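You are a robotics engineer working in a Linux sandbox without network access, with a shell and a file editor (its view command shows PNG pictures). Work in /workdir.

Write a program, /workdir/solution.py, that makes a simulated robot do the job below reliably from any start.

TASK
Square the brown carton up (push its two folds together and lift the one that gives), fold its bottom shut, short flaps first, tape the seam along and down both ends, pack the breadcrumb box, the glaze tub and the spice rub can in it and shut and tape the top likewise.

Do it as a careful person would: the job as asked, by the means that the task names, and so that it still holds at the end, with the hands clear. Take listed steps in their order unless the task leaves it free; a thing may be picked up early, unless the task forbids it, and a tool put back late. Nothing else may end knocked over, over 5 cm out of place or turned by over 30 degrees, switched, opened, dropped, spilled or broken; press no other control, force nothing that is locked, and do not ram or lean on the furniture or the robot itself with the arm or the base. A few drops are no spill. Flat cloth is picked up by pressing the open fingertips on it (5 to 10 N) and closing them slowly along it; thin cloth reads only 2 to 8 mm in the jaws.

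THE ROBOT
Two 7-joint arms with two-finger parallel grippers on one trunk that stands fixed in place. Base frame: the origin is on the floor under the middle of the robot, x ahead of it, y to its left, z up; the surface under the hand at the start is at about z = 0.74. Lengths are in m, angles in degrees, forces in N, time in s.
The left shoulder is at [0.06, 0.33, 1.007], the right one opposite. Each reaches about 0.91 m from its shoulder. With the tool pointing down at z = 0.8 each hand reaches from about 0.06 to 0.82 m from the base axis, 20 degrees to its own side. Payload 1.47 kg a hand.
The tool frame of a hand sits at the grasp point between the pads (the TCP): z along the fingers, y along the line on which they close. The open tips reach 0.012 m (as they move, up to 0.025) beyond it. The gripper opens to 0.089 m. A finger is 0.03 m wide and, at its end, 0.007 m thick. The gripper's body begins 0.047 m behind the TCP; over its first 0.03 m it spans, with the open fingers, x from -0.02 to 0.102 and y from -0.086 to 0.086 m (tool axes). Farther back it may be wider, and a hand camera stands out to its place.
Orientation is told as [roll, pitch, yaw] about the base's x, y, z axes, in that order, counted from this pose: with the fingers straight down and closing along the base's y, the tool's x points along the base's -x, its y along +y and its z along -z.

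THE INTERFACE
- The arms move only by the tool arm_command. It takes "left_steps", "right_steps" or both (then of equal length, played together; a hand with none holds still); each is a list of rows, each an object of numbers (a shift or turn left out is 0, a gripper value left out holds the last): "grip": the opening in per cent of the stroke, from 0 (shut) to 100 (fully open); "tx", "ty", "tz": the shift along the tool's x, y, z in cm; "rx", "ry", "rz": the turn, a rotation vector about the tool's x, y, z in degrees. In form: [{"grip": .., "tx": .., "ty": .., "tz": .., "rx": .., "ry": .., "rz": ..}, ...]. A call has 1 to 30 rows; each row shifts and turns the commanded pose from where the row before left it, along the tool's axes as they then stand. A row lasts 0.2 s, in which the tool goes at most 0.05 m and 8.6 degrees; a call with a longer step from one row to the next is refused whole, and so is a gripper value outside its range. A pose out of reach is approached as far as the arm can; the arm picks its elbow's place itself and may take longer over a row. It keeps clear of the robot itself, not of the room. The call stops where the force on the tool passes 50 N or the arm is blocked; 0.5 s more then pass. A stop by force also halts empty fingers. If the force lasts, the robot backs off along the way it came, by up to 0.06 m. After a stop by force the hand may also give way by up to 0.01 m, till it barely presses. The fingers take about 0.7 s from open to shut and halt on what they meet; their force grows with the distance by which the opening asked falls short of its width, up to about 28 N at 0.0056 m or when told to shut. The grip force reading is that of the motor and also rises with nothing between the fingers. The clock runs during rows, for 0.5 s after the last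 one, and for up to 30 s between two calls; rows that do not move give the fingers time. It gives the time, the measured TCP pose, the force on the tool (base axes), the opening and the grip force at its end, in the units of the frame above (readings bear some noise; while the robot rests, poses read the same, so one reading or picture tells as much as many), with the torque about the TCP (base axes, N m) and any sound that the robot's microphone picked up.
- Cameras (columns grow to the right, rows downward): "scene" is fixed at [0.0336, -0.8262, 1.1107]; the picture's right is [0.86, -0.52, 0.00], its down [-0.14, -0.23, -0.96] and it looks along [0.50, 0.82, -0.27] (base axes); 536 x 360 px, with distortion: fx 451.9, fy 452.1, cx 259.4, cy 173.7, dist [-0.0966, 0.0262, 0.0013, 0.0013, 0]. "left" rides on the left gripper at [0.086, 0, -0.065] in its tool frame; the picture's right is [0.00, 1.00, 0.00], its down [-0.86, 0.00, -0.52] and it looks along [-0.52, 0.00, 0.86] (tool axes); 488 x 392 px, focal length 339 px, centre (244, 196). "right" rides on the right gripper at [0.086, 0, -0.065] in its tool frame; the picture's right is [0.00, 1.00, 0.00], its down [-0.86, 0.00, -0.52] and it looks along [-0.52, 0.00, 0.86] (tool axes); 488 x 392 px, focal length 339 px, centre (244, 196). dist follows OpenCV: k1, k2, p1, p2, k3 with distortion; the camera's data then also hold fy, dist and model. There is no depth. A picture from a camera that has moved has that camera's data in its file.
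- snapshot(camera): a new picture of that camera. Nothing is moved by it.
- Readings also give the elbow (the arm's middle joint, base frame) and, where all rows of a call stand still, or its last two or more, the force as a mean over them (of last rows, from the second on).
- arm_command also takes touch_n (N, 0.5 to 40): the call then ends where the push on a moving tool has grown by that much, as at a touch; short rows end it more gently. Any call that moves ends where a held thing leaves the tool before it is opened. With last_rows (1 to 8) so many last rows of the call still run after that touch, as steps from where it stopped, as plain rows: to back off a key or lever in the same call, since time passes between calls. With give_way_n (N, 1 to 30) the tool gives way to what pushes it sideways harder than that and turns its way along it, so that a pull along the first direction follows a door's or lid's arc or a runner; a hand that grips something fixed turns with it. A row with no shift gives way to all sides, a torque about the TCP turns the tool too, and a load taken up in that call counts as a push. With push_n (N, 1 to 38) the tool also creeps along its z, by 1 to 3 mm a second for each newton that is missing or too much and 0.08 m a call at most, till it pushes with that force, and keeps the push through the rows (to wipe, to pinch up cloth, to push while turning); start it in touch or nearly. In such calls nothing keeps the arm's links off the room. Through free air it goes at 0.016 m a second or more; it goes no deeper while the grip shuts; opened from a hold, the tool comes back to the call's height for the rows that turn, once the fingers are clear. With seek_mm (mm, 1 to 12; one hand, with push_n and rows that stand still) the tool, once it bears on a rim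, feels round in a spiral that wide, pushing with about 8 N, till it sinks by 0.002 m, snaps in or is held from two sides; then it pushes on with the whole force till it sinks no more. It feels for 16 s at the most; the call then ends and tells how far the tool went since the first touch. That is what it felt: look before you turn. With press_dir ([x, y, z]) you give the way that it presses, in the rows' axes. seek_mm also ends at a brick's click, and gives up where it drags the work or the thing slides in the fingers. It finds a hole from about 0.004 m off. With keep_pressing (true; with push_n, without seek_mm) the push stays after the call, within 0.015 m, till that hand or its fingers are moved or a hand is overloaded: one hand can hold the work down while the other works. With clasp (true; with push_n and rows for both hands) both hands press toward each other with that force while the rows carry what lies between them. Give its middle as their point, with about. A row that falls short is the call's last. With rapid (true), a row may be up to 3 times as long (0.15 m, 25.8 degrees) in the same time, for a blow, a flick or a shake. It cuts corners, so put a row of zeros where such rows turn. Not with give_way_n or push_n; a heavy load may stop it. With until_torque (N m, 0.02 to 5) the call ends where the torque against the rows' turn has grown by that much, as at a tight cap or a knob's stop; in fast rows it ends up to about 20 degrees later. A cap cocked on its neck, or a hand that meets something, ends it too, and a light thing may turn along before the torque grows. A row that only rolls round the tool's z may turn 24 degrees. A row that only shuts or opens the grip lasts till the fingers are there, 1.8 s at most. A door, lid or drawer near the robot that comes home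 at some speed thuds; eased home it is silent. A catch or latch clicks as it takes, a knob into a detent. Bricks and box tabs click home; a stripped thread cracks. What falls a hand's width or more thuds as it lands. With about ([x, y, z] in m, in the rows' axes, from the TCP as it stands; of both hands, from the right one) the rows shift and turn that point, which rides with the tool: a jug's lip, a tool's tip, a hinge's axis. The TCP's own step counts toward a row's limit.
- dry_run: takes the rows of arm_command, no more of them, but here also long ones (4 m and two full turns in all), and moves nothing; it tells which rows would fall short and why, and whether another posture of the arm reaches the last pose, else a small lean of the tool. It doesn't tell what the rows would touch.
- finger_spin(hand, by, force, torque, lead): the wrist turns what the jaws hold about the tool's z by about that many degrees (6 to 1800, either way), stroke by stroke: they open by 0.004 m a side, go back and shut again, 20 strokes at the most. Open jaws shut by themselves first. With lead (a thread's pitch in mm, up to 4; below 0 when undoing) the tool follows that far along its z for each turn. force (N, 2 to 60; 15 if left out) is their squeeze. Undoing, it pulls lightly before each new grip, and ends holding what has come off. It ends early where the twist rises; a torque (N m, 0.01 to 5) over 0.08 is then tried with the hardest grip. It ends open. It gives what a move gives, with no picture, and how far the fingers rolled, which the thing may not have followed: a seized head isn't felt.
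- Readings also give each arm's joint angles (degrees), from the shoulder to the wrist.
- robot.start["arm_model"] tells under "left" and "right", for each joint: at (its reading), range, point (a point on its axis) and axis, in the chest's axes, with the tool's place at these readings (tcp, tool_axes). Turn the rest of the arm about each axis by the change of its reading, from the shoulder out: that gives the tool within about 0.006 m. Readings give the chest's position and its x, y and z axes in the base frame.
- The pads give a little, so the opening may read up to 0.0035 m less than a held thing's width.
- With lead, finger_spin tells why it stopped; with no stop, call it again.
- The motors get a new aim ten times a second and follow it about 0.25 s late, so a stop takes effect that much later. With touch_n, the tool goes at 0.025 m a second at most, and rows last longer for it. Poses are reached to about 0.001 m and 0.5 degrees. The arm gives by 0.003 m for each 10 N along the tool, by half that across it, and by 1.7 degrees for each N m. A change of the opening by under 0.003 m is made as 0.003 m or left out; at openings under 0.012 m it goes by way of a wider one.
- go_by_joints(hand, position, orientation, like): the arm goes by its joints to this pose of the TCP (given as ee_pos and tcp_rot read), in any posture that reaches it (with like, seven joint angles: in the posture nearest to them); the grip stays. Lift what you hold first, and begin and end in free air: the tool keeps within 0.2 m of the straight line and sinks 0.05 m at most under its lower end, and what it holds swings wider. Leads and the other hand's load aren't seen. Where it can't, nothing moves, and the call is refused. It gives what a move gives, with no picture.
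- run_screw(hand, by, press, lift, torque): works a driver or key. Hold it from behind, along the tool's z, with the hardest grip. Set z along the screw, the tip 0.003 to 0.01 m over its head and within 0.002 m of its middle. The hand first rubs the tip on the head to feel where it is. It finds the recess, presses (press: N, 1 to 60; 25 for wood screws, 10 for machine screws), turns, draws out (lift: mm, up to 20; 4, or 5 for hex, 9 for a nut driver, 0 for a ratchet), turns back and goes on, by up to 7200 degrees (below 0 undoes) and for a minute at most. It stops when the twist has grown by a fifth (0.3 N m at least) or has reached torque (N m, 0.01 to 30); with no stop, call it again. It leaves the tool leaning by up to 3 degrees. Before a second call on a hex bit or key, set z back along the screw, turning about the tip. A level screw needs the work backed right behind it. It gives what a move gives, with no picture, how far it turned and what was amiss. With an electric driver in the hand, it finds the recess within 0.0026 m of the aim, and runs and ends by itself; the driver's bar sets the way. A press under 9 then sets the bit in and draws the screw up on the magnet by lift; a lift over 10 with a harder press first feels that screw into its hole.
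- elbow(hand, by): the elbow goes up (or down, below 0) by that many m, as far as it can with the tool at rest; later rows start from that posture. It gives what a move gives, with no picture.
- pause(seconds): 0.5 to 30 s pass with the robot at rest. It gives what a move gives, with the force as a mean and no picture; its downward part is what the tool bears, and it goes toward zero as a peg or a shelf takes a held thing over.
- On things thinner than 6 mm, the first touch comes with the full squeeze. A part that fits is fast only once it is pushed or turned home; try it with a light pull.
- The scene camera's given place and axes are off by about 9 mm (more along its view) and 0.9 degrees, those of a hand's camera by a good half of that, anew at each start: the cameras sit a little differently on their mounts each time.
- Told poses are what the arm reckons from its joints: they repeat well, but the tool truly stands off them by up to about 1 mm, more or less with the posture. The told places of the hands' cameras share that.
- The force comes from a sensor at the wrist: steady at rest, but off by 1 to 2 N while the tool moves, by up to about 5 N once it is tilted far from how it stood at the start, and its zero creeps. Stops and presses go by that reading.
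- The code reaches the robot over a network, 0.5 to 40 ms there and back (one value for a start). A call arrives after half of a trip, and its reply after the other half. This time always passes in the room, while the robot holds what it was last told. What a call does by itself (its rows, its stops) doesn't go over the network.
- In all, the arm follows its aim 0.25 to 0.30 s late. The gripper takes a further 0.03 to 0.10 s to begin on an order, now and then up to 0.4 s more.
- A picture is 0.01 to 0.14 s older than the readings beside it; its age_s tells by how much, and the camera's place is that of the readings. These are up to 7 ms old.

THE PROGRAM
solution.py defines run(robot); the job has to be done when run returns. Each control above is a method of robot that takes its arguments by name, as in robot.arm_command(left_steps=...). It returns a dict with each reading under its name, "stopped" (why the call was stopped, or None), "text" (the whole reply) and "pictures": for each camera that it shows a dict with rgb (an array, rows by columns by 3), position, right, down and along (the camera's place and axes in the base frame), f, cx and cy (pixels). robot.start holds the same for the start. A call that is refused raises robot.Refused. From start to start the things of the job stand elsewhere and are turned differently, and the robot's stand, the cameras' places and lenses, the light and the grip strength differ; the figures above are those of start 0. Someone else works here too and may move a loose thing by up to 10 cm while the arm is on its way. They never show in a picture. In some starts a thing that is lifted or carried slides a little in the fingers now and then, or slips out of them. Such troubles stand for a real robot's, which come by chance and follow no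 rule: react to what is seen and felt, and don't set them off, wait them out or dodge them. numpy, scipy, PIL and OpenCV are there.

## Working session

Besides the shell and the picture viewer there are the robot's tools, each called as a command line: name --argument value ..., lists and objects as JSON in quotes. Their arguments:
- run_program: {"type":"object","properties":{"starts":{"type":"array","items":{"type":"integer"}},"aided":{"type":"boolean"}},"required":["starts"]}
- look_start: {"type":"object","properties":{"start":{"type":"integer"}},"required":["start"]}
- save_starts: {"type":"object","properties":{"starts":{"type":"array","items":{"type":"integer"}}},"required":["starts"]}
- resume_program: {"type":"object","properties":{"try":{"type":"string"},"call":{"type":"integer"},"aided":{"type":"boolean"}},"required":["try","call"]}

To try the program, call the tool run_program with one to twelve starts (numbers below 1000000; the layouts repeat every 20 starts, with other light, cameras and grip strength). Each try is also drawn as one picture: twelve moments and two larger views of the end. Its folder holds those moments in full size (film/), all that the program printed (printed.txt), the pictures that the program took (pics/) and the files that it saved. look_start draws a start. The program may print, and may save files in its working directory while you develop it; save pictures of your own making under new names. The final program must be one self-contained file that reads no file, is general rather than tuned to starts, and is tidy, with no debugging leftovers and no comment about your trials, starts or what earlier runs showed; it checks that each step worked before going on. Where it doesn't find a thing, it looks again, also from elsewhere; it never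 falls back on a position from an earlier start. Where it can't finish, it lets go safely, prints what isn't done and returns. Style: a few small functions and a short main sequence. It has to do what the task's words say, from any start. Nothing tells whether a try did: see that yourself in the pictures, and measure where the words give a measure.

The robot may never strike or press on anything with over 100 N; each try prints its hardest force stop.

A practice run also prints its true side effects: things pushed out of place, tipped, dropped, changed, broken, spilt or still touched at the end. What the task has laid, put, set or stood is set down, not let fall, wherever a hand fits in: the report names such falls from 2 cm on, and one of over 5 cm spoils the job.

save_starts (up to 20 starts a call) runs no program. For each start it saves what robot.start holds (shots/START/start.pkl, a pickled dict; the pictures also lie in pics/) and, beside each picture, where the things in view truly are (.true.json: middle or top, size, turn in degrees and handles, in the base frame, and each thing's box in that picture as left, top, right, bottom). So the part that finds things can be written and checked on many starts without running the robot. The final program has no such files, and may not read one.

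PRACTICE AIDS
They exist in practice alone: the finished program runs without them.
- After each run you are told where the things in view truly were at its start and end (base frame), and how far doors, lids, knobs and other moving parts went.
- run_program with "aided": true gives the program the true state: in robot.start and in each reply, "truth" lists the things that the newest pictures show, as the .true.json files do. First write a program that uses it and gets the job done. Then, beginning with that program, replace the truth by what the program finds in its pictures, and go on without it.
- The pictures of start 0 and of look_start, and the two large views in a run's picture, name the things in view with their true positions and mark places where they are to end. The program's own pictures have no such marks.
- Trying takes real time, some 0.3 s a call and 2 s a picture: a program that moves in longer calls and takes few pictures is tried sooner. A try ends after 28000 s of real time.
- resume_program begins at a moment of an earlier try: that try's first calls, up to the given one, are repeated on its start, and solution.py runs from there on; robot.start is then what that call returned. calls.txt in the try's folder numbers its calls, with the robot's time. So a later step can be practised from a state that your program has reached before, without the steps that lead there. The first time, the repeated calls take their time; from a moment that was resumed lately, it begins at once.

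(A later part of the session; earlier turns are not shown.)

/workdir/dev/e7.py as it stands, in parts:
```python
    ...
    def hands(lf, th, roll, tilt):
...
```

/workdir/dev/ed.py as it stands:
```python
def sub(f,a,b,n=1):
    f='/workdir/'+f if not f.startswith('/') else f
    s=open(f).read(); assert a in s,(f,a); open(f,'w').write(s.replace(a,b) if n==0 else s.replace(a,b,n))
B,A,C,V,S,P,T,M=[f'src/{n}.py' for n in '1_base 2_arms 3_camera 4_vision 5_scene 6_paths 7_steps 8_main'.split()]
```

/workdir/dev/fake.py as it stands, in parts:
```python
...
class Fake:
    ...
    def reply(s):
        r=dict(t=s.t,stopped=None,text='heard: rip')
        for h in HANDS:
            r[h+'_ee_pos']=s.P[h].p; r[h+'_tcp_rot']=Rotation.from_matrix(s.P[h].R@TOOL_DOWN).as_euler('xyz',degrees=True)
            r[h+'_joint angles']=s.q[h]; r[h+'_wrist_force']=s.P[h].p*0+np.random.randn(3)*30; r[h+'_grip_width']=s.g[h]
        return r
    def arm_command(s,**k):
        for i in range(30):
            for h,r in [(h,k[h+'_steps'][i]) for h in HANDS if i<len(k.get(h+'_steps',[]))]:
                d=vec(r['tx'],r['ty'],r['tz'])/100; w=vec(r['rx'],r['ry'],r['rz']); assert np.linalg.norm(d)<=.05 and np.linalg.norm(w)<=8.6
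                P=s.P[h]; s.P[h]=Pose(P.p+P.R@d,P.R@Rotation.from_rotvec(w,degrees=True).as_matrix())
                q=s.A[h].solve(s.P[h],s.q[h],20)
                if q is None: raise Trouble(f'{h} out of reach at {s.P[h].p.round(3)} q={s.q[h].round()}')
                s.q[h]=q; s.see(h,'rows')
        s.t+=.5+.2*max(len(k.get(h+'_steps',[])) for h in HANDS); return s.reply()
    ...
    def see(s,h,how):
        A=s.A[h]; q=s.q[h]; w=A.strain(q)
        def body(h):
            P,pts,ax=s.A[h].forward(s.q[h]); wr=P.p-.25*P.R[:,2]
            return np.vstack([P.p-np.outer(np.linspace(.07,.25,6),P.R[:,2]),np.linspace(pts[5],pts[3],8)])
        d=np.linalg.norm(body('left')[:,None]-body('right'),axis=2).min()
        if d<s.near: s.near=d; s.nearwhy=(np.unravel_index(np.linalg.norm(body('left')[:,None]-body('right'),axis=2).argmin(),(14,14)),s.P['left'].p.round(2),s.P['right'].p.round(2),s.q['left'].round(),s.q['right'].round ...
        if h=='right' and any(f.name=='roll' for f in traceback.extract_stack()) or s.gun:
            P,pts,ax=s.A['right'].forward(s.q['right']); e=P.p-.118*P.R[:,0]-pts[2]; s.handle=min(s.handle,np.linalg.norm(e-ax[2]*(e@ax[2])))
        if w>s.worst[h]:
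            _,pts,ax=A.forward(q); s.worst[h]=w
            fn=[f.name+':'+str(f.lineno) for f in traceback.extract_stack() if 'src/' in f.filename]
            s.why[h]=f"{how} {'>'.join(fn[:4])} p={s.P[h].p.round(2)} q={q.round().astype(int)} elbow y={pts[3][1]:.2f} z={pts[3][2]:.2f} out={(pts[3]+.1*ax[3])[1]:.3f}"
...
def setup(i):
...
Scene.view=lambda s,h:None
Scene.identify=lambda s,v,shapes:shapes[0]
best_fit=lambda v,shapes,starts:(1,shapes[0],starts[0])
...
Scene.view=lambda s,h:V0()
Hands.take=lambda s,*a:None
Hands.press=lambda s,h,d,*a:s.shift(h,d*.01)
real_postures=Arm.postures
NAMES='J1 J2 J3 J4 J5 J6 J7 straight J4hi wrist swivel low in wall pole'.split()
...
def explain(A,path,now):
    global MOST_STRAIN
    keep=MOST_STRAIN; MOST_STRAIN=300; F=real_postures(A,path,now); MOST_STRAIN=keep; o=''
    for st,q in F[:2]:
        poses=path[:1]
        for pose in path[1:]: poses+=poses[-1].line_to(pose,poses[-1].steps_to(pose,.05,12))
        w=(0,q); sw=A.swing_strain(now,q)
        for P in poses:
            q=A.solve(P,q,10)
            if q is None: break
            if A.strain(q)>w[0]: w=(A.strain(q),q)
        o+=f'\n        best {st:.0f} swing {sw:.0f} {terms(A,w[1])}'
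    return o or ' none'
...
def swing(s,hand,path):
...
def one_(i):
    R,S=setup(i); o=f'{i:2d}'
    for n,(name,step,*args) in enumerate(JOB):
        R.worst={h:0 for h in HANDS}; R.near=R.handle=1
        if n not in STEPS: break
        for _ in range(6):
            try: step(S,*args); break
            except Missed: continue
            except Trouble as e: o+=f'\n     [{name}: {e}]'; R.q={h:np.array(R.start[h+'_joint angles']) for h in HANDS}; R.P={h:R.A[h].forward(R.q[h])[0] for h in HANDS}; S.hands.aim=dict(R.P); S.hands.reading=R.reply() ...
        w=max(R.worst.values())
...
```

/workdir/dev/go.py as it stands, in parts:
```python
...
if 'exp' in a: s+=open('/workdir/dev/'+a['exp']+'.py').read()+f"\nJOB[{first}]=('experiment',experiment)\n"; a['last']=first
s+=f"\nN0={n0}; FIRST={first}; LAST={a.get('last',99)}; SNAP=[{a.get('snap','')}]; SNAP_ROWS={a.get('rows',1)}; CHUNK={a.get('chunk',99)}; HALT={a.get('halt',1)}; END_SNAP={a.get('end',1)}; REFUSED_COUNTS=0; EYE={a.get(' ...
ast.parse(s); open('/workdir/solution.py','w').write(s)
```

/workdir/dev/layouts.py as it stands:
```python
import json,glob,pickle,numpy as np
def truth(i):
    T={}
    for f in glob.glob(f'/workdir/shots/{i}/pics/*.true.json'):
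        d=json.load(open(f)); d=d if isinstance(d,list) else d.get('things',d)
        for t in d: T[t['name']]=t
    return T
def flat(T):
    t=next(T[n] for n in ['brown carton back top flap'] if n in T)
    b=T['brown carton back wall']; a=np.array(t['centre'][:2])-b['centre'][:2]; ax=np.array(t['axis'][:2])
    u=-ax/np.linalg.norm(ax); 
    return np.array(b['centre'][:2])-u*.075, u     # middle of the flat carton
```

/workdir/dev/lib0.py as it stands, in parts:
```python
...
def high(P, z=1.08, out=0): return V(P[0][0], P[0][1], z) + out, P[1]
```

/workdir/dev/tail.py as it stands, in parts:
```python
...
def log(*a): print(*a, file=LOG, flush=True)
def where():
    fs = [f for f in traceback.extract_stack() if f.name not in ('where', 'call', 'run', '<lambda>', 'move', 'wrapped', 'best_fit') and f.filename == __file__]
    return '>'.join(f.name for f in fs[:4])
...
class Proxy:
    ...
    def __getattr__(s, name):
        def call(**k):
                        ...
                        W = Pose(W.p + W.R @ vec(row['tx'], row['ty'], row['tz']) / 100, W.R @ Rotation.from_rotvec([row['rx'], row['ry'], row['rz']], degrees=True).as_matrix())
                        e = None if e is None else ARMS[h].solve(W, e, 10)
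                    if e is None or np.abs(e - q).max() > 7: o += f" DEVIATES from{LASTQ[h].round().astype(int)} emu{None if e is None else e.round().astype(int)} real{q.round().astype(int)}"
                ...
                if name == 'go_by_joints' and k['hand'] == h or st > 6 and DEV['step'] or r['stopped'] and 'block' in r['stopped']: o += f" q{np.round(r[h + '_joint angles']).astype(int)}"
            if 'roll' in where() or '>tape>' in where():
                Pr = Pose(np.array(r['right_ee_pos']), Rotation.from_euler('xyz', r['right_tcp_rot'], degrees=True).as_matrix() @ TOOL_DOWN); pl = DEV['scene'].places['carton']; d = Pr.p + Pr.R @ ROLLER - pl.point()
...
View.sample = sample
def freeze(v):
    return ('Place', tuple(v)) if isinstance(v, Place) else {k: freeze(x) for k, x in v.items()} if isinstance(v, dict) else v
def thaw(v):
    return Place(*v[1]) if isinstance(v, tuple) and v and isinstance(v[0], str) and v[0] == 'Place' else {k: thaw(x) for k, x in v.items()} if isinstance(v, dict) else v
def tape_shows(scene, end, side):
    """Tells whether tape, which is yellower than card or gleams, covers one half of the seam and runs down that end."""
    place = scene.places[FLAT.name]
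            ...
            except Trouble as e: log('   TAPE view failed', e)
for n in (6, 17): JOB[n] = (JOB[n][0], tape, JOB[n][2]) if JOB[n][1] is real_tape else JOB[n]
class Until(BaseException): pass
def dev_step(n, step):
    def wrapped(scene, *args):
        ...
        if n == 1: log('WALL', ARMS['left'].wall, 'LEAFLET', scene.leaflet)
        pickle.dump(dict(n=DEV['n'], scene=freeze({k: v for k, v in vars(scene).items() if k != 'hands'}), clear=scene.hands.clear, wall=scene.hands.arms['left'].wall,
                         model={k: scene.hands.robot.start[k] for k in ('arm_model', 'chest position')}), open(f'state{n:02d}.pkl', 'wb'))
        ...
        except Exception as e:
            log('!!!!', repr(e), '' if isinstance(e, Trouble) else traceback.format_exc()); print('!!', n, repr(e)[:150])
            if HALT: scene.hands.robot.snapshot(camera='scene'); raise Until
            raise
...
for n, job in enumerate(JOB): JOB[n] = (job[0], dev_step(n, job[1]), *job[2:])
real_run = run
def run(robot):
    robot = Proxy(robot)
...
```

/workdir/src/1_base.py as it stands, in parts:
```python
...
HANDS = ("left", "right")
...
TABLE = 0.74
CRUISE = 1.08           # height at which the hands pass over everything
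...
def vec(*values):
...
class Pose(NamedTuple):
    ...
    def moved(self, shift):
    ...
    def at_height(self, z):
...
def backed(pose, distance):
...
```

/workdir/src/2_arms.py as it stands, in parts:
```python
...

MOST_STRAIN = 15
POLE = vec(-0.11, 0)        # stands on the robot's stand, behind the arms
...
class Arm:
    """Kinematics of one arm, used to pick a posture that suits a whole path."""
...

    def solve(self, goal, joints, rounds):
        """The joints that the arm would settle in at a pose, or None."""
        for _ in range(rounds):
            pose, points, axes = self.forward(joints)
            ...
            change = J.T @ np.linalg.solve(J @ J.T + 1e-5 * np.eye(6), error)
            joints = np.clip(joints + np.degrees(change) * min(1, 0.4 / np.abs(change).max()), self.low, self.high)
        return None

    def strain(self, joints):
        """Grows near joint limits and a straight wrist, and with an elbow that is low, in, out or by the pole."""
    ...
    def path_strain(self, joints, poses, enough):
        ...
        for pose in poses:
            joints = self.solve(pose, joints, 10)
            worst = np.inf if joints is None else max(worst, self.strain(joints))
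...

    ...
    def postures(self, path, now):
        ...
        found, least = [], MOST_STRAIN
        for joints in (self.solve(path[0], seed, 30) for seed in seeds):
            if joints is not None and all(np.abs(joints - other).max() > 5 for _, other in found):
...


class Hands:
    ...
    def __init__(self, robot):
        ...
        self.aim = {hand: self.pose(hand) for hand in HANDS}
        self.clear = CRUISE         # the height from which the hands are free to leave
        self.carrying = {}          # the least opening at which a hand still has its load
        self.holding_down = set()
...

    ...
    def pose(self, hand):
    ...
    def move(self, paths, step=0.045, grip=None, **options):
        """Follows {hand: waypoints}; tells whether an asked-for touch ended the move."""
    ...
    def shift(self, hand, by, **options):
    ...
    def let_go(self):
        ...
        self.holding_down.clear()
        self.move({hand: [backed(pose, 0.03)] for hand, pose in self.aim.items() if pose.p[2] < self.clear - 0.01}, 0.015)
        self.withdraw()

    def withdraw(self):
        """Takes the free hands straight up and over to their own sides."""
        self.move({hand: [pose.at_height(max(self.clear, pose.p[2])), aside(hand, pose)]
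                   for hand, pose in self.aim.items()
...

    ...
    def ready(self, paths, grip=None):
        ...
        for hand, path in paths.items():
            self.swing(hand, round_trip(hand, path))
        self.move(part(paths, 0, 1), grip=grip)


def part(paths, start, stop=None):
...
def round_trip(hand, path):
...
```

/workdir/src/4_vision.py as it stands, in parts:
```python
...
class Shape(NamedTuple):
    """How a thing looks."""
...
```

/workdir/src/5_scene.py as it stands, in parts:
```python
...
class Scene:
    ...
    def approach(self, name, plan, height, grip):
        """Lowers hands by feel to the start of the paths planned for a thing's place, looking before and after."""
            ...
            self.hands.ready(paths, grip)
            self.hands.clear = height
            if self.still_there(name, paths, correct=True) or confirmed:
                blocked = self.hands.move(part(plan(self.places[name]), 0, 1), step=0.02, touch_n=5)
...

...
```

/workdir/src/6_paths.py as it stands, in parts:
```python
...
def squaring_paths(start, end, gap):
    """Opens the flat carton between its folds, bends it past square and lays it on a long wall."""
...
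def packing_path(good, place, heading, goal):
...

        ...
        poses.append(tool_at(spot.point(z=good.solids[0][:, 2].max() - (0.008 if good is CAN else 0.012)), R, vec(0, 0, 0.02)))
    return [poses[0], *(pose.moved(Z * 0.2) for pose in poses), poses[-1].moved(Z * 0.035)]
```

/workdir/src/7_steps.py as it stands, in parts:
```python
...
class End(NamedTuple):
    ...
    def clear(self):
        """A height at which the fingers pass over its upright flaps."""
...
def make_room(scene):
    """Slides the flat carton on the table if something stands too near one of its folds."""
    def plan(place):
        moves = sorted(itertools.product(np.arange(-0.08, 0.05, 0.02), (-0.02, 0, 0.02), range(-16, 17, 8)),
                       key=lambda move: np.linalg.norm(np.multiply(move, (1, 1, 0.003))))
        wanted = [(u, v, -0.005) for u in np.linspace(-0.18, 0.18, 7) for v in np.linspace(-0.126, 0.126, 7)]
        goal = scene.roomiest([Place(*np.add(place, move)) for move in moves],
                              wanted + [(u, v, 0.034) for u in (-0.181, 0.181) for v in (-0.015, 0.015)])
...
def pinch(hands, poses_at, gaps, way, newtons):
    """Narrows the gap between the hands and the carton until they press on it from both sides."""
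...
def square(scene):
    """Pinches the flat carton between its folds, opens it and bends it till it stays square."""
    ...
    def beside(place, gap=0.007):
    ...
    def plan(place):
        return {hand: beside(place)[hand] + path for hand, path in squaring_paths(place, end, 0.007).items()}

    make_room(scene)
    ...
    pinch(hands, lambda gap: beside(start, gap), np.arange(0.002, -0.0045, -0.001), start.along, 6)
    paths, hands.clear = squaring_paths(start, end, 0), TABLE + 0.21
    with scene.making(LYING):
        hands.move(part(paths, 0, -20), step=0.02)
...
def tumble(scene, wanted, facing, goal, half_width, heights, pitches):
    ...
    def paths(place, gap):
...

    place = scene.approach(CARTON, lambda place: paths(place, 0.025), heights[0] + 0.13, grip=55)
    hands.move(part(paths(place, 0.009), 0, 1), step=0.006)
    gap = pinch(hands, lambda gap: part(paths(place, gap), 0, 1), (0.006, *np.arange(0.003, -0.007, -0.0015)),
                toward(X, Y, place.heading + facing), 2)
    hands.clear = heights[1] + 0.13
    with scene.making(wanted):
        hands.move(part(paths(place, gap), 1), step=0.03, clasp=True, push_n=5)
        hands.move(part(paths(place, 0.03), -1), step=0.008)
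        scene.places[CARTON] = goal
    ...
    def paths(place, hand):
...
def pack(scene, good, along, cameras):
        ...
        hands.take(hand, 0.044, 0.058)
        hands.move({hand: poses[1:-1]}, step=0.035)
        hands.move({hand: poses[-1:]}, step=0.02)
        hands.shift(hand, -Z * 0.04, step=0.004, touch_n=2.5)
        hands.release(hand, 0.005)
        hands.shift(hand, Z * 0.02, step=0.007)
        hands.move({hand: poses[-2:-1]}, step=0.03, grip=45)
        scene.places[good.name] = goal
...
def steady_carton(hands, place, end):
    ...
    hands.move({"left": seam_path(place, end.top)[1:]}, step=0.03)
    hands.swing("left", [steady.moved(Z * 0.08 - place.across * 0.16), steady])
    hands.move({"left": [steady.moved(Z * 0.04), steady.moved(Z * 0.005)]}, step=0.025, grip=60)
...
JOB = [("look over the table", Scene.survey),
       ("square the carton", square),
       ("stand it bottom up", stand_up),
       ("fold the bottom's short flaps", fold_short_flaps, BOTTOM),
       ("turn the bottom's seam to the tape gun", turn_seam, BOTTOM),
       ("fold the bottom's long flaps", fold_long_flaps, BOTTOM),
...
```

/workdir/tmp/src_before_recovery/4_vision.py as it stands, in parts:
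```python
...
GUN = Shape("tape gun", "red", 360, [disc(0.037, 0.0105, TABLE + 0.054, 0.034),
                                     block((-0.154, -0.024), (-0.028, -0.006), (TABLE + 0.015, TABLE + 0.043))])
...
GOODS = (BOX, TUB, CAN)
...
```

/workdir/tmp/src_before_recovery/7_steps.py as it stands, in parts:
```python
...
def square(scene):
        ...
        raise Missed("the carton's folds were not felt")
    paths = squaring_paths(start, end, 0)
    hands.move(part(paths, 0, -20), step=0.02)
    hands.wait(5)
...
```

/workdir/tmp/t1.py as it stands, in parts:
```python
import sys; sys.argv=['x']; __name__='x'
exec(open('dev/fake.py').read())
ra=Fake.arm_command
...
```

```bash
cd /workdir
python3 - <<'E'
exec(open('dev/ed.py').read())
F='dev/fake.py'
sub(F,"Scene.identify=lambda s,v,shapes:shapes[0]","Scene.identify=lambda s,v,shapes:s.shapes.__setitem__(shapes[0].name,shapes[0]) or True\nseam_line=lambda v,place,top:(place,1)")
sub(F,"Hands.press=lambda s,h,d,*a:s.shift(h,d*.01)","Hands.press=lambda s,h,d,*a,**k:s.shift(h,d*.01)")
sub(F,"text='heard: rip')","text='heard: rip, rip, rip, rip, rip')")
sub(F,"f.name=='roll'","f.name=='run_gun'")
sub(F,"            except Missed: continue\n","")
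sub(F,"Hands.take=lambda s,*a:None","Hands.take=lambda s,h,*a:s.carrying.__setitem__(h,0)")
T_='dev/tail.py'
sub(T_,"for n in (6, 17)","for n in (6, 18)")
sub(T_,"if 'roll' in where() or '>tape>' in where():","if 'run_gun' in where() or 'steady' in where():")
sub(T_,"if f.name not in ('where', 'call', 'run', '<lambda>', 'move', 'wrapped', 'best_fit')","if f.name not in ('where', 'call', 'run', '<lambda>', 'move', 'wrapped', 'best_fit', 'attempt', '__exit__')")
sub(T_,"""def freeze(v):
    return ('Place', tuple(v)) if isinstance(v, Place) else {k: freeze(x) for k, x in v.items()} if isinstance(v, dict) else v""","""def freeze(v):
    return ('Place', tuple(v)) if isinstance(v, Place) else ('Shape', tuple(v)) if isinstance(v, Shape) else v if isinstance(v, Counter) else {k: freeze(x) for k, x in v.items()} if isinstance(v, dict) else v""")
sub(T_,"""def thaw(v):
""","""def thaw(v):
    if isinstance(v, Counter): return v
    if isinstance(v, tuple) and v and isinstance(v[0], str) and v[0] == 'Shape': return {s.name: s for s in (GUN, *GOODS)}.get(v[1][0]) or Shape(*v[1])
""")
sub(T_,"""        pickle.dump(dict(n=DEV['n']""","""        if DEV.get('saved') != n: DEV['saved'] = n; pickle.dump(dict(n=DEV['n']""")
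sub(T_,"""real_run = run
""","""real_print = print
def print(*a, **k):
    real_print(*a, **k)
    if 'file' not in k: log('PRINT', *a)
real_run = run
""")
sub(T_,"; print('!!', n, repr(e)[:150])","; HALT and print('!!', n, repr(e)[:150])")
E
time python3 dev/fake.py 0 1 2 3
```

```text
 0 S=0.39 -0.11 F=0.37 -0.11 W=0.40 -0.05 -157 6gun0.140 8L:5 10near0.10 18L:12 18gun0.147 t=618
 1 S=0.44 -0.17 F=0.41 -0.13 W=0.44 -0.11 -167
     [stand it bottom up: the carton was not felt between the hands]
 2 S=0.38 -0.11 F=0.36 -0.12 W=0.39 -0.06 -157 1L:5
     [stand it bottom up: the carton was not felt between the hands]
 3 S=0.48 -0.11 F=0.46 -0.13 W=0.49 -0.11 -172
     [stand it bottom up: the carton was not felt between the hands]
real	0m27.934s
user	0m34.244s
sys	0m0.264s
```

```bash
cd /workdir; python3 - <<'E'
exec(open('dev/ed.py').read())
F='dev/fake.py'
sub(F,"real_postures=Arm.postures","def pinch(hands,poses_at,gaps,way,n): hands.move(poses_at(0),step=.005); return 0\nreal_postures=Arm.postures")
E
time python3 dev/fake.py
```

```text
 0 S=0.39 -0.11 F=0.37 -0.11 W=0.40 -0.05 -157 6gun0.140 8L:5 10near0.10 18L:12 18gun0.147 t=613
 1 S=0.44 -0.17 F=0.41 -0.13 W=0.44 -0.11 -167 10near0.08 t=623
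 2 S=0.38 -0.11 F=0.36 -0.12 W=0.39 -0.06 -157 1L:5 6L:8 6gun0.135 8L:20 10near0.09 16L:22
     [tape the top: the tape on the top is not whole]
 3 S=0.48 -0.11 F=0.46 -0.13 W=0.49 -0.11 -172 10near0.09 t=590
 4 S=0.48 -0.11 F=0.46 -0.11 W=0.49 -0.11 -172 10near0.09 t=597
 5 S=0.42 -0.16 F=0.40 -0.14 W=0.43 -0.10 -164 6gun0.157 10near0.08 t=599
 6 S=0.44 -0.11 F=0.42 -0.12 W=0.45 -0.11 -168 2L:5 10near0.10 11L:7 12L:6 13L:5 t=609
 7 S=0.37 -0.11 F=0.35 -0.11 W=0.38 -0.03 -153 2R:5 6gun0.130 8L:7 10near0.10
     [tape the top: the tape on the top is not whole]
 8 S=0.40 -0.11 F=0.38 -0.11 W=0.41 -0.07 -160 1L:139 6gun0.149 10near0.09 18gun0.152 t=611
 9 S=0.45 -0.13 F=0.43 -0.14 W=0.47 -0.11 -170 10near0.09 t=604
10 S=0.37 -0.11 F=0.35 -0.11 W=0.38 -0.03 -153 2R:5 6gun0.132 8L:7 10near0.10 11R:6
     [tape the top: the tape on the top is not whole]
11 S=0.41 -0.11 F=0.39 -0.11 W=0.43 -0.10 -165 1R:5 6gun0.156 8L:5 10near0.09 18gun0.143 t=615
12 S=0.52 -0.15 F=0.47 -0.12 W=0.49 -0.11 -172 10near0.09 t=592
13 S=0.46 -0.19 F=0.44 -0.16 W=0.47 -0.12 -171 2L:4 10near0.06 t=617
14 S=0.42 -0.11 F=0.40 -0.11 W=0.43 -0.10 -165 10near0.10 13L:5 14L:4 18gun0.154 t=612
15 S=0.49 -0.11 F=0.47 -0.13 W=0.49 -0.11 -172 10near0.08 t=617
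16 S=0.41 -0.11 F=0.39 -0.13 W=0.42 -0.07 -161 6gun0.157 10near0.08 18gun0.154 t=603
17 S=0.50 -0.11 F=0.47 -0.11 W=0.49 -0.11 -172 10near0.09 t=592
18 S=0.41 -0.12 F=0.39 -0.11 W=0.42 -0.09 -163 6gun0.156 8L:6 10near0.09 t=605
Broke off: the left arm has no posture for its next path
        best 23 swing 0 q=[-22 -70  29 172  69  76  87] p=[0.31 0.17 0.95] out=0.296/0.48 ey=0.21 ez=1.15
        best 23 swing 0 q=[-17 -68  26 172  67  71  89] p=[0.31 0.17 0.95] out=0.325/0.48 ey=0.23 ez=1.16.
Broke off: the left arm has no posture for its next path
        best 34 swing 4 q=[-22 -76  27 174  67  78  90] p=[0.29 0.18 0.95] out=0.294/0.55 ey=0.21 ez=1.12
        best 36 swing 4 q=[-12 -73  21 175  62  70  94] p=[0.29 0.18 0.95] out=0.349/0.55 ey=0.26 ez=1.14.
19 S=0.48 -0.11 F=0.46 -0.11 W=0.49 -0.11 -172 10near0.09 t=599
real	4m39.949s
user	6m47.487s
sys	0m0.611s
```

```bash
cd /workdir; time V=1 python3 dev/fake.py 2 7 8 0 | cut -c1-330
```

```text
 2 S=0.38 -0.11 F=0.36 -0.12 W=0.39 -0.06 -157
   1l 5 rows square:83>move:173 p=[0.31 0.01 0.8 ] q=[ 17   2  37 153  50   9  17] elbow y=0.28 z=1.30 out=0.342
   6l 8 rows tape:389>run_gun:364>steady_carton:321>move:173 p=[0.25 0.06 1.02] q=[  26  -41   37  141   -2   67 -101] elbow y=0.37 z=1.26 out=0.423 6gun0.135
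   8l 20 rows lay_over:119>tumble:106>making:132>find:94 p=[0.43 0.02 0.94] q=[-12  32  30 105  48  89 119] elbow y=0.34 z=1.23 out=0.438 10near0.09((np.int64(5), np.int64(9)), array([ 0.31, -0.12,  0.97]), array([ 0.44, -0.12,  0.95]), array([  22.,   12.,   42.,  105.,   -9.,   66., -113.]), array([ 24.,  12.,  -1., 103.,  10.
   16l 22 joints turn_seam:210>swivel:159>carry:128>making:132 p=[0.42 0.19 1.21] q=[ 21 -14  -7  92  13 100  -4] elbow y=0.34 z=1.30 out=0.441
     [tape the top: the tape on the top is not whole] b(0.27,0.13)L66>0/2s g(0.44,0.13)L-45>90/0s s(0.43,0.24)L-45>-90/3s
 7 S=0.37 -0.11 F=0.35 -0.11 W=0.38 -0.03 -153
   2r 5 rows stand_up:113>tumble:107>move:173 p=[ 0.37 -0.25  0.86] q=[-35 -24  22 172  90  62 -12] elbow y=-0.27 z=1.29 out=-0.174 6gun0.130
   8l 7 rows lay_over:119>tumble:101>approach:116>move:173 p=[0.33 0.04 0.96] q=[ 11 -46  50 164 103  18  74] elbow y=0.33 z=1.23 out=0.378 10near0.10((np.int64(5), np.int64(9)), array([ 0.3 , -0.11,  0.97]), array([ 0.42, -0.11,  0.95]), array([  20.,    8.,   44.,  109.,   -6.,   65., -114.]), array([ 34.,  10., -10., 106.,  1
     [tape the top: the tape on the top is not whole] b(0.49,0.18)L96>0/0s g(0.32,0.25)L-45>90/0s s(0.44,0.33)L-45>-90/0s
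 8 S=0.40 -0.11 F=0.38 -0.11 W=0.41 -0.07 -160
   1l 139 rows square:82>making:132>find:94>views_from:53 p=[0.4  0.03 0.95] q=[-73  48 104 145 -23  28  46] elbow y=0.52 z=1.21 out=0.570 6gun0.149 10near0.09((np.int64(5), np.int64(9)), array([ 0.33, -0.11,  0.97]), array([ 0.45, -0.11,  0.95]), array([  21.,   12.,   41.,  105.,   -8.,   66., -115.]), array([24., 16., -0., 98
Broke off: the left arm has no posture for its next path
        best 34 swing 4 q=[-22 -76  27 174  67  78  90] p=[0.29 0.18 0.95] out=0.294/0.55 ey=0.21 ez=1.12
        best 36 swing 4 q=[-12 -73  21 175  62  70  94] p=[0.29 0.18 0.95] out=0.349/0.55 ey=0.26 ez=1.14.
Broke off: the left arm has no posture for its next path
        best 23 swing 0 q=[-22 -70  29 172  69  76  87] p=[0.31 0.17 0.95] out=0.296/0.48 ey=0.21 ez=1.15
        best 23 swing 0 q=[-17 -68  26 172  67  71  89] p=[0.31 0.17 0.95] out=0.325/0.48 ey=0.23 ez=1.16.
 0 S=0.39 -0.11 F=0.37 -0.11 W=0.40 -0.05 -157 6gun0.140
   8l 5 rows lay_over:119>tumble:106>making:132>find:94 p=[0.44 0.02 0.98] q=[-10  29  28 102  50  93 122] elbow y=0.34 z=1.24 out=0.433 10near0.10((np.int64(5), np.int64(9)), array([ 0.32, -0.11,  0.97]), array([ 0.44, -0.11,  0.95]), array([  21.,   10.,   42.,  107.,   -7.,   66., -115.]), array([ 24.,  13.,  -0., 101.,  10.,
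   18l 12 joints tape:389>run_gun:364>steady_carton:322>swing:238 p=[0.33 0.16 0.95] q=[-24 -61  32 167  71  72  83] elbow y=0.21 z=1.19 out=0.298 18gun0.147 t=613 b(0.25,0.15)R-13>0/2s g(0.48,0.17)L-45>90/0s s(0.39,0.21)L-45>-90/0s
real	0m55.360s
user	1m21.117s
sys	0m0.270s
```

```bash
cd /workdir; python3 - <<'E'
exec(open('dev/ed.py').read())
sub(A,"        self.clear = CRUISE         # the height from which the hands are free to leave\n","        self.clear = dict.fromkeys(HANDS, CRUISE)       # the height from which a hand is free to leave\n")
sub(A,"""        self.move({hand: [backed(pose, 0.03)] for hand, pose in self.aim.items() if pose.p[2] < self.clear - 0.01}, 0.015)
""","""        low = [hand for hand in HANDS if self.aim[hand].p[2] < self.clear[hand] - 0.01]
        self.move({hand: [backed(self.aim[hand], 0.03)] for hand in low}, step=0.015)
""")
sub(A,"pose.at_height(max(self.clear, pose.p[2]))","pose.at_height(max(self.clear[hand], pose.p[2]))")
sub(A,"""            self.swing(hand, round_trip(hand, path))
""","""            self.swing(hand, round_trip(hand, path))
            self.clear[hand] = max(path[0].p[2], path[-1].p[2])
""")
sub(S,"            self.hands.clear = height\n","")
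sub(T,"""        return {hand: beside(place)[hand] + path for hand, path in squaring_paths(place, end, 0.007).items()}
""","""        return {hand: beside(place)[hand] + path + [path[-1].at_height(TABLE + 0.21)]
                for hand, path in squaring_paths(place, end, 0.007).items()}
""")
sub(T,"    paths, hands.clear = squaring_paths(start, end, 0), TABLE + 0.21\n","    paths = squaring_paths(start, end, 0)\n")
sub(T,"""    place = scene.approach(CARTON, lambda place: paths(place, 0.025), heights[0] + 0.13, grip=55)
""","""    def plan(place):
        return {hand: path + [path[-1].at_height(heights[1] + 0.13)] for hand, path in paths(place, 0.025).items()}

    place = scene.approach(CARTON, plan, heights[0] + 0.13, grip=55)
""")
sub(T,"    hands.clear = heights[1] + 0.13\n","")
sub(T,"hands.swing(\"left\", [steady.moved(Z * 0.08 - place.across * 0.16), steady])","hands.swing(\"left\", [steady.moved(vec(0, 0.15, 0.08)), steady])")
sub(P,"    return [poses[0], *(pose.moved(Z * 0.2) for pose in poses), poses[-1].moved(Z * 0.035)]","    high = [pose.moved(Z * 0.2) for pose in poses]\n    return [poses[0], *high, poses[-1].moved(Z * 0.035), high[-1]]")
sub(T,"""        hands.move({hand: poses[1:-1]}, step=0.035)
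        hands.move({hand: poses[-1:]}, step=0.02)
""","""        hands.move({hand: poses[1:-2]}, step=0.035)
        hands.move({hand: poses[-2:-1]}, step=0.02)
""")
sub(T,"hands.move({hand: poses[-2:-1]}, step=0.03, grip=45)","hands.move({hand: poses[-1:]}, step=0.03, grip=45)")
E
time V=1 python3 dev/fake.py 2 7 8 0 10 11| sed 's/ 10near.*//' | cut -c1-260
```

```text
 2 S=0.38 -0.11 F=0.36 -0.12 W=0.39 -0.06 -157
   1l 5 rows square:84>move:173 p=[0.31 0.01 0.8 ] q=[ 17   2  37 153  50   9  17] elbow y=0.28 z=1.30 out=0.342
   6l 8 rows tape:392>run_gun:367>steady_carton:324>move:173 p=[0.25 0.06 1.02] q=[  26  -41   37  141   -2   67 -101] elbow y=0.37 z=1.26 out=0.423 6gun0.135
   8l 20 rows lay_over:122>tumble:109>making:131>find:94 p=[0.43 0.02 0.92] q=[-12  34  30 105  48  87 118] elbow y=0.34 z=1.23 out=0.438
   16l 22 joints turn_seam:213>swivel:162>carry:131>making:131 p=[0.42 0.19 1.21] q=[ 21 -14  -7  92  13 100  -4] elbow y=0.34 z=1.30 out=0.441
   18l 12 rows tape:392>run_gun:367>steady_carton:324>move:173 p=[0.23 0.09 0.94] q=[ 30 -42  39 154  -1  60 -93] elbow y=0.39 z=1.25 out=0.429 18gun0.154 t=613 b(0.27,0.13)L66>0/3s g(0.44,0.13)L-45>90/0s s(0.43,0.24)L-45>-90/3s
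 7 S=0.37 -0.11 F=0.35 -0.11 W=0.38 -0.03 -153
   2r 5 rows stand_up:116>tumble:110>move:173 p=[ 0.37 -0.25  0.86] q=[-35 -24  22 172  90  62 -12] elbow y=-0.27 z=1.29 out=-0.174 6gun0.130
   8l 7 rows lay_over:122>tumble:105>approach:115>move:173 p=[0.33 0.04 0.96] q=[ 11 -46  50 164 103  18  74] elbow y=0.33 z=1.23 out=0.378
   18l 5 joints tape:392>run_gun:367>steady_carton:325>swing:239 p=[0.37 0.19 0.95] q=[-19 -47  25 163  67  59  82] elbow y=0.25 z=1.24 out=0.346 18gun0.145 t=613 b(0.49,0.18)L96>0/0s g(0.32,0.25)L-45>90/0s s(0.44,0.33)L-45>-90/0s
 8 S=0.40 -0.11 F=0.38 -0.11 W=0.41 -0.07 -160
   1l 139 rows square:83>making:131>find:94>views_from:53 p=[0.4  0.03 0.95] q=[-73  48 104 145 -23  28  46] elbow y=0.52 z=1.21 out=0.570 6gun0.149
 0 S=0.39 -0.11 F=0.37 -0.11 W=0.40 -0.05 -157 6gun0.140
   8l 5 rows lay_over:122>tumble:109>making:131>find:94 p=[0.44 0.02 1.  ] q=[-11  27  28 101  51  95 124] elbow y=0.34 z=1.25 out=0.433
10 S=0.37 -0.11 F=0.35 -0.11 W=0.38 -0.03 -153
   2r 5 rows stand_up:116>tumble:110>move:173 p=[ 0.37 -0.25  0.86] q=[-27 -23  14 172  89  59 -12] elbow y=-0.29 z=1.30 out=-0.191 6gun0.132
   8l 7 rows lay_over:122>tumble:105>approach:115>move:173 p=[0.33 0.04 0.96] q=[ 11 -46  50 164 103  18  75] elbow y=0.33 z=1.23 out=0.378
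   11r 6 rows pack:280>shift:195>move:173 p=[ 0.34 -0.11  0.78] q=[-32  -8  74 161 -10  11  52] elbow y=-0.27 z=1.30 out=-0.200
   18l 5 joints tape:392>run_gun:367>steady_carton:325>swing:239 p=[0.37 0.19 0.95] q=[-19 -47  25 164  67  59  82] elbow y=0.25 z=1.24 out=0.346 18gun0.149 t=619 b(0.27,0.25)R12>0/2s g(0.41,0.37)L-45>90/0s s(0.55,0.33)L-45>-90/0s
11 S=0.41 -0.11 F=0.39 -0.11 W=0.43 -0.10 -165
   1r 5 rows square:84>move:173 p=[ 0.32 -0.26  0.82] q=[ 58 -53 -70 172 -62  42  81] elbow y=-0.55 z=1.20 out=-0.480 6gun0.156
   8l 5 rows lay_over:122>tumble:107>move:173 p=[ 0.4  -0.01  0.87] q=[-26   3  72 140 156  12 -16] elbow y=0.30 z=1.30 out=0.369
real	1m21.723s
user	2m5.488s
sys	0m0.344s
```

```bash
cd /workdir; cat > tmp/t8.py <<'E'
import sys; sys.argv=['x']; sys.path.insert(0,'dev')
exec(open('dev/fake.py').read().split("if __name__")[0])
R,S=setup(8)
JOB[0][1](S)
see=R.see; n=[0]
def see2(h,how):
    see(h,how); n[0]+=1
    if h=='left' and (how=='joints' or n[0]%5==0 or R.A[h].strain(R.q[h])>2): print(how,R.P[h].p.round(3),R.q[h].round().astype(int),'%.1f'%R.A[h].strain(R.q[h]))
R.see=see2
square(S)
E
python3 tmp/t8.py | head -70
```

```text
joints [0.42  0.081 1.08 ] [-25 -14  52 107  11  82  48] 0.0
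rows [0.385 0.081 1.007] [-21 -22  51 123  18  72  45] 0.0
rows [0.314 0.081 0.841] [-17 -20  63 149  26  43  47] 0.0
rows [0.314 0.081 0.785] [-42   2  85 152  -4  28  70] 2.7
rows [0.315 0.077 0.766] [-24  12  65 151 -25  26  85] 0.1
rows [0.318 0.071 0.766] [-22  13  63 150 -26  27  87] 0.0
rows [0.319 0.068 0.766] [-21  14  62 149 -27  27  88] 0.0
rows [0.322 0.065 0.777] [-34   9  74 154 -19  18  80] 2.3
rows [0.322 0.065 0.781] [-42   9  82 156 -16  14  76] 4.7
rows [0.323 0.064 0.786] [-52   9  90 158 -15  11  75] 8.5
rows [0.324 0.064 0.792] [-59  11  96 161 -17   6  75] 13.3
rows [0.325 0.064 0.798] [-64  12  98 163 -19   2  75] 19.5
rows [0.327 0.064 0.804] [-66  14  97 165 -21  -3  73] 26.3
rows [0.331 0.064 0.811] [-66  17  94 167 -23  -8  69] 33.5
rows [0.335 0.062 0.82 ] [-71  19  98 166 -25  -5  69] 31.5
rows [0.339 0.061 0.828] [-73  21 101 165 -26  -2  69] 31.8
rows [0.343 0.059 0.831] [-73  22 100 163 -26   0  68] 31.6
rows [0.347 0.057 0.835] [-73  23 100 162 -26   1  67] 31.7
rows [0.351 0.054 0.838] [-72  24  99 161 -26   3  66] 32.0
rows [0.355 0.052 0.841] [-71  25  99 160 -26   5  65] 32.5
rows [0.359 0.049 0.845] [-71  26  98 159 -27   6  64] 33.1
rows [0.362 0.047 0.849] [-70  27  98 158 -27   8  63] 34.0
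rows [0.366 0.044 0.852] [-69  28  97 156 -27   9  62] 34.8
rows [0.37  0.041 0.855] [-68  29  97 155 -26  11  61] 35.3
rows [0.373 0.038 0.859] [-67  30  96 154 -26  12  60] 35.6
rows [0.377 0.035 0.862] [-66  30  96 152 -26  13  60] 35.5
rows [0.379 0.032 0.865] [-65  31  95 151 -26  15  59] 35.0
rows [0.382 0.028 0.868] [-64  32  95 150 -26  16  58] 34.2
rows [0.385 0.025 0.871] [-63  32  94 149 -26  17  57] 33.1
rows [0.387 0.021 0.874] [-62  33  94 148 -26  18  56] 31.6
rows [0.39  0.017 0.876] [-61  33  93 146 -26  19  56] 29.9
rows [0.392 0.013 0.879] [-59  34  93 145 -25  21  55] 27.9
rows [0.394 0.009 0.881] [-58  34  92 144 -25  22  54] 25.8
rows [0.397 0.005 0.883] [-57  35  91 143 -25  23  53] 23.5
rows [0.399 0.001 0.885] [-56  36  90 142 -25  22  52] 26.4
rows [ 0.4   -0.002  0.886] [-55  38  89 142 -26  20  50] 32.6
rows [ 0.4   -0.006  0.887] [-55  40  88 143 -26  18  50] 38.8
rows [ 0.4   -0.01   0.887] [-54  42  87 144 -26  16  49] 45.4
rows [ 0.4   -0.014  0.887] [-54  44  86 144 -27  13  48] 52.5
rows [ 0.4   -0.018  0.887] [-53  46  84 145 -27  11  46] 60.7
rows [ 0.4   -0.022  0.886] [-53  49  83 145 -28   8  45] 69.6
rows [ 0.4   -0.023  0.886] [-52  50  82 146 -28   7  44] 72.6
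rows [ 0.4   -0.021  0.879] [-52  51  80 146 -29   6  43] 77.5
rows [ 0.4   -0.019  0.871] [-51  52  79 146 -29   5  42] 82.1
rows [ 0.4   -0.017  0.863] [-51  53  77 147 -30   3  41] 86.5
rows [ 0.4   -0.016  0.855] [-50  54  75 147 -30   2  40] 90.9
rows [ 0.4   -0.014  0.847] [-49  55  73 147 -31   1  39] 94.9
rows [ 0.4   -0.013  0.835] [-48  57  70 147 -32  -1  37] 100.0
rows [ 0.4   -0.012  0.823] [-47  59  68 147 -33  -3  35] 104.7
rows [ 0.4   -0.011  0.811] [-46  61  65 146 -34  -4  33] 108.9
rows [ 0.4   -0.01   0.799] [-46  64  63 146 -35  -5  32] 112.7
rows [ 0.4   -0.01   0.786] [-45  66  61 145 -36  -6  30] 115.9
rows [ 0.4   -0.009  0.783] [-44  65  60 145 -35  -6  30] 111.6
rows [ 0.4   -0.007  0.78 ] [-43  64  60 145 -35  -7  30] 106.9
rows [ 0.4   -0.006  0.776] [-43  63  59 145 -35  -7  31] 102.0
rows [ 0.4   -0.004  0.773] [-42  62  59 145 -34  -7  31] 96.9
rows [ 0.4   -0.003  0.769] [-41  61  58 145 -34  -7  31] 91.6
rows [ 0.4  -0.    0.77] [-41  58  58 145 -33  -6  33] 81.2
rows [0.4   0.003 0.771] [-40  55  59 145 -32  -5  34] 70.9
rows [0.4   0.005 0.771] [-39  53  59 145 -31  -4  36] 60.9
rows [0.4   0.008 0.772] [-38  50  59 145 -30  -3  37] 51.4
rows [0.4   0.011 0.773] [-38  47  60 145 -29  -2  38] 42.4
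rows [0.4   0.014 0.773] [-39  48  60 146 -30  -2  38] 46.1
rows [0.4   0.017 0.773] [-39  48  60 146 -30  -2  38] 49.9
rows [0.4   0.021 0.773] [-40  48  60 146 -30  -1  37] 53.9
rows [0.4   0.024 0.773] [-41  48  61 147 -30  -1  37] 58.2
rows [0.4   0.027 0.773] [-42  48  61 147 -31  -1  37] 62.6
rows [0.4   0.031 0.773] [-43  48  61 147 -31   0  36] 67.3
rows [0.4   0.031 0.817] [-52  46  73 148 -29   6  39] 86.8
rows [0.4   0.031 0.861] [-61  46  84 149 -27  13  41] 107.2
```

```bash
cd /workdir; python3 - <<'E'
exec(open('dev/ed.py').read())
sub(A,'''    def solve(self, goal, joints, rounds):
        """The joints that the arm would settle in at a pose, or None."""
        for _ in range(rounds):''','''    def solve(self, goal, joints, stride=0.07):
        """The joints that the arm would settle in at a pose, or None."""
        for _ in range(30):''')
sub(A,"min(1, 0.4 / np.abs(change).max())","min(1, stride / np.abs(change).max())")
sub(A,"self.solve(pose, joints, 10)","self.solve(pose, joints)")
sub(A,"self.solve(path[0], seed, 30)","self.solve(path[0], seed, 0.4)")
sub('dev/fake.py',"solve(s.P[h],s.q[h],20)","solve(s.P[h],s.q[h],.03)")
sub('dev/fake.py',"A.solve(P,q,10)","A.solve(P,q)")
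sub('dev/tail.py',"solve(W, e, 10)","solve(W, e, .04)")
E
python3 tmp/t8.py | head -24
```

```text
joints [0.42  0.081 1.08 ] [-43 -23  64 106  21  85  39] 0.4
rows [0.385 0.081 1.007] [-35 -31  61 122  28  76  36] 0.8
rows [0.314 0.081 0.841] [-29 -33  75 148  42  51  35] 0.9
rows [0.314 0.081 0.804] [-38 -28  86 149  44  42  34] 2.1
rows [0.314 0.081 0.785] [-44 -27  94 149  46  38  34] 3.5
rows [0.314 0.081 0.766] [-52 -26 103 149  49  35  32] 5.5
rows [0.315 0.077 0.766] [-52 -27 104 148  49  35  32] 5.8
rows [0.317 0.074 0.766] [-53 -27 104 148  49  36  32] 6.0
rows [0.318 0.071 0.766] [-54 -27 105 147  49  36  32] 6.2
rows [0.318 0.071 0.766] [-54 -27 105 147  49  36  32] 6.2
rows [0.318 0.071 0.766] [-54 -27 105 147  49  36  32] 6.2
rows [0.318 0.071 0.766] [-54 -27 105 147  49  36  32] 6.2
rows [0.318 0.07  0.766] [-54 -27 105 147  49  36  32] 6.3
rows [0.318 0.07  0.766] [-54 -27 105 147  49  36  32] 6.3
rows [0.318 0.07  0.766] [-54 -28 105 147  49  36  32] 6.3
rows [0.319 0.069 0.766] [-54 -28 105 147  49  36  32] 6.4
rows [0.319 0.068 0.766] [-55 -28 106 147  49  36  32] 6.4
rows [0.319 0.067 0.766] [-55 -28 106 146  50  36  32] 6.5
rows [0.32  0.067 0.768] [-54 -27 105 147  50  35  31] 6.2
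rows [0.32  0.066 0.77 ] [-53 -25 104 148  51  33  31] 5.8
rows [0.321 0.066 0.774] [-51 -23 103 149  52  31  29] 5.4
rows [0.322 0.065 0.777] [-49 -21 101 151  53  28  27] 4.8
rows [0.322 0.065 0.781] [-47 -18  98 152  55  25  25] 4.3
rows [0.323 0.064 0.786] [-42 -14  94 154  57  21  22] 4.2
```

```bash
cd /workdir; time python3 dev/fake.py | sed 's/ 10near0.[01][0-9]//; s/ [0-9]*gun0.1[4-9].//g' | cut -c1-200
```

```text
 0 S=0.39 -0.11 F=0.37 -0.11 W=0.40 -0.05 -157 8L:12 t=614
 1 S=0.44 -0.17 F=0.41 -0.13 W=0.44 -0.11 -167 8L:4 t=623
 2 S=0.38 -0.11 F=0.36 -0.12 W=0.39 -0.06 -157 1L:5 6gun0.136 8L:27 16L:22 18L:7 t=614
 3 S=0.48 -0.11 F=0.46 -0.13 W=0.49 -0.11 -172 t=592
 4 S=0.48 -0.11 F=0.46 -0.11 W=0.49 -0.11 -172 t=598
 5 S=0.42 -0.16 F=0.40 -0.14 W=0.43 -0.10 -164 8L:4 t=600
 6 S=0.44 -0.11 F=0.42 -0.12 W=0.45 -0.11 -168 2L:6 11L:7 12L:7 13L:5 t=609
 7 S=0.37 -0.11 F=0.35 -0.11 W=0.38 -0.03 -153 2R:5 6gun0.120 8L:6 18L:5 t=613
 8 S=0.40 -0.11 F=0.38 -0.11 W=0.41 -0.07 -160 1L:7 t=610
 9 S=0.45 -0.13 F=0.43 -0.14 W=0.47 -0.11 -170 t=597
10 S=0.37 -0.11 F=0.35 -0.11 W=0.38 -0.03 -153 2R:5 6gun0.123 8L:6 11R:4 18L:5 t=620
11 S=0.41 -0.11 F=0.39 -0.11 W=0.43 -0.10 -165 1R:5 8L:6 t=615
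12 S=0.52 -0.15 F=0.47 -0.12 W=0.49 -0.11 -172 t=592
13 S=0.46 -0.19 F=0.44 -0.16 W=0.47 -0.12 -171 2L:7 t=618
14 S=0.42 -0.11 F=0.40 -0.11 W=0.43 -0.10 -165 8L:4 13L:5 14L:5 t=611
15 S=0.49 -0.11 F=0.47 -0.13 W=0.49 -0.11 -172 t=617
16 S=0.41 -0.11 F=0.39 -0.13 W=0.42 -0.07 -161 8L:4 t=603
17 S=0.50 -0.11 F=0.47 -0.11 W=0.49 -0.11 -172 t=590
18 S=0.41 -0.12 F=0.39 -0.11 W=0.42 -0.09 -163 8L:7 t=605
19 S=0.48 -0.11 F=0.46 -0.11 W=0.49 -0.11 -172 t=599
real	4m32.373s
user	7m42.377s
sys	0m0.576s
```

```bash
cd /workdir; python3 - <<'E'
exec(open('dev/ed.py').read())
sub(T,"""        return {hand: path + [path[-1].at_height(heights[1] + 0.13)] for hand, path in paths(place, 0.025).items()}
""","""        wide, tight = paths(place, 0.027), paths(place, 0)
        return {hand: [path[0], *tight[hand], path[-1], path[-1].at_height(heights[1] + 0.13)]
                for hand, path in wide.items()}
""")
sub(T,"part(paths(place, 0.03), -1)","part(paths(place, 0.027), -1)")
E
time python3 dev/fake.py 2 0 | sed 's/ 10near0.[01][0-9]//; s/ [0-9]*gun0.1[4-9].//g' | cut -c1-200; python3 dev/go.py halt=0 shows=0
```

```text
 2 S=0.38 -0.11 F=0.36 -0.12 W=0.39 -0.06 -157 1L:5 6gun0.136
     [lay the carton over: the left arm has no posture for its next path
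        best 21 swing 1 q=[-23 -71  88 161 134  49  69] p=[0.35 0.02 0.87] out=0.189/0.48 ey=0.17 ez=1.11
        best 23 swing 0 q=[-13  33  32 105  48  88 119] p=[0.43 0.02 0.94] out=0.441/0.48 ey=0.35 ez=1.23]
 0 S=0.39 -0.11 F=0.37 -0.11 W=0.40 -0.05 -157 8L:11 t=614
real	0m28.711s
user	0m33.724s
sys	0m0.253s
```

```bash
cd /workdir; grep -H "^WALL" runs/*/log.txt | cut -c1-120; grep -h -A14 "==== 7 lay" runs/054_start2/log.txt | cut -c1-260 | head -30
```

```text
runs/048_start1/log.txt:WALL 0.5528395082288424 LEAFLET [-0.267  0.614]
runs/048_start13/log.txt:WALL 0.49000000000000005 LEAFLET [-0.21   0.696]
runs/048_start2/log.txt:WALL 0.49600000000000005 LEAFLET [-0.124  0.587]
runs/048_start7/log.txt:WALL 0.546 LEAFLET [-0.003  0.581]
runs/054_start1/log.txt:WALL 0.5528395082288424 LEAFLET [-0.262  0.614]
runs/054_start2/log.txt:WALL 0.49600000000000005 LEAFLET [-0.122  0.586]
runs/054_start3/log.txt:WALL 0.50506283045555 LEAFLET [-0.128  0.681]
runs/054_start4/log.txt:WALL 0.5900000000000001 LEAFLET [0.012 0.695]
==== 7 lay the carton over (after call 227)
228 372.5 lay_over>tumble>approach>ready right=8 |L [0.5 0.28 1.25] F[-0.1 -0.2 0.2] w52.7 |R [0.5  -0.329 1.081] F[-0.1 0.2 0.2] w88.3
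229 377.8 lay_over>tumble>approach>ready hand=left |L [0.42 0.042 1.079] F[0.1 0. 0.1] w52.7 q[-31 -9 65 102  8 82 133] |R [0.5  -0.329 1.081] F[-0.3 0.2 0. ] w88.3
230 381.3 lay_over>tumble>approach>ready hand=right |L [0.42 0.041 1.08 ] F[0.3 0. 0. ] w52.7 |R [0.435 -0.33  1.08 ] F[-0.2 0.2 -0.1] w88.3 q[-31 -23 25 118  9 82 41]
231 383.5 lay_over>tumble>approach>ready left=8 right=8 |L [0.343 0.042 0.996] F[0.5 -0.5 0. ] w48.7 |R [0.435 -0.196 0.997] F[1.7 -1.1 -0.3] w48.4
232 snap left
233 snap right
   FIT#25 lay_over>tumble>approach carton[0/1] 0.64 [   0.389   -0.073 -162.471] from [   0.39    -0.077 -158.806] (2 views 0.1s) TRUE  mid=[ 0.39  -0.08   0.866] yaw=-159.0 tilt=90 bb=90 bt=1 bW=92 fb=90 ft=-0 lW=88 rb=90 rt=-0 rW=88
234 384.9 lay_over>tumble left=3 right=3 |L [0.342 0.042 0.869] F[0.4 -0.7 0.5] w48.7 |R [0.434 -0.195 0.868] F[1.8 -1. -0.6] w48.4
235 386.2 lay_over>tumble left=4 right=4 |L [0.349 0.024 0.869] F[0.3 -0.7 0.5] w48.7 |R [0.427 -0.178 0.868] F[1.6 -1.1 -0.4] w48.4
236 387.0 lay_over>tumble left=1 right=1 |L [0.351 0.021 0.869] F[0. 0.8 0.8] w49.3 |R [0.426 -0.176 0.868] F[2.3 -2.3 -1. ] w48.4
237 387.8 lay_over>tumble left=1 right=1 |L [0.351 0.021 0.869] F[-1.  3.  1.4] w49.3 |R [0.427 -0.175 0.869] F[3.3 -5.4 -0.7] w48.7
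238 391.8 lay_over>tumble left=17 right=17 clasp=True push_n=5 |L [0.429 -0.004 0.851] F[1.4 3.8 1.3] w49.3 |R [0.427 -0.215 0.851] F[2.3 -5.5 2.6] w48.7
239 393.1 lay_over>tumble left=4 right=4 |L [0.427 0.023 0.851] F[1.1 -0.6 0.7] w48.7 |R [0.428 -0.241 0.851] F[2.5 -0.7 2.4] w48.4
240 396.5 lay_over>find>views_from>withdraw left=13 right=13 |L [0.428 0.03 1.081] F[-0.2 -0.1 -0.2] w48.7 |R [0.427 -0.329 1.08 ] F[-0.2 0.4 0. ] w48.4
```

```bash
cd /workdir; python3 - <<'E'
exec(open('dev/ed.py').read())
sub(A,"MOST_STRAIN = 15","MOST_STRAIN = 30")
sub('dev/fake.py',"{4:.6,","{2:.496,4:.6,")
E
python3 dev/go.py halt=0 shows=0
```

```text
(no output)
```

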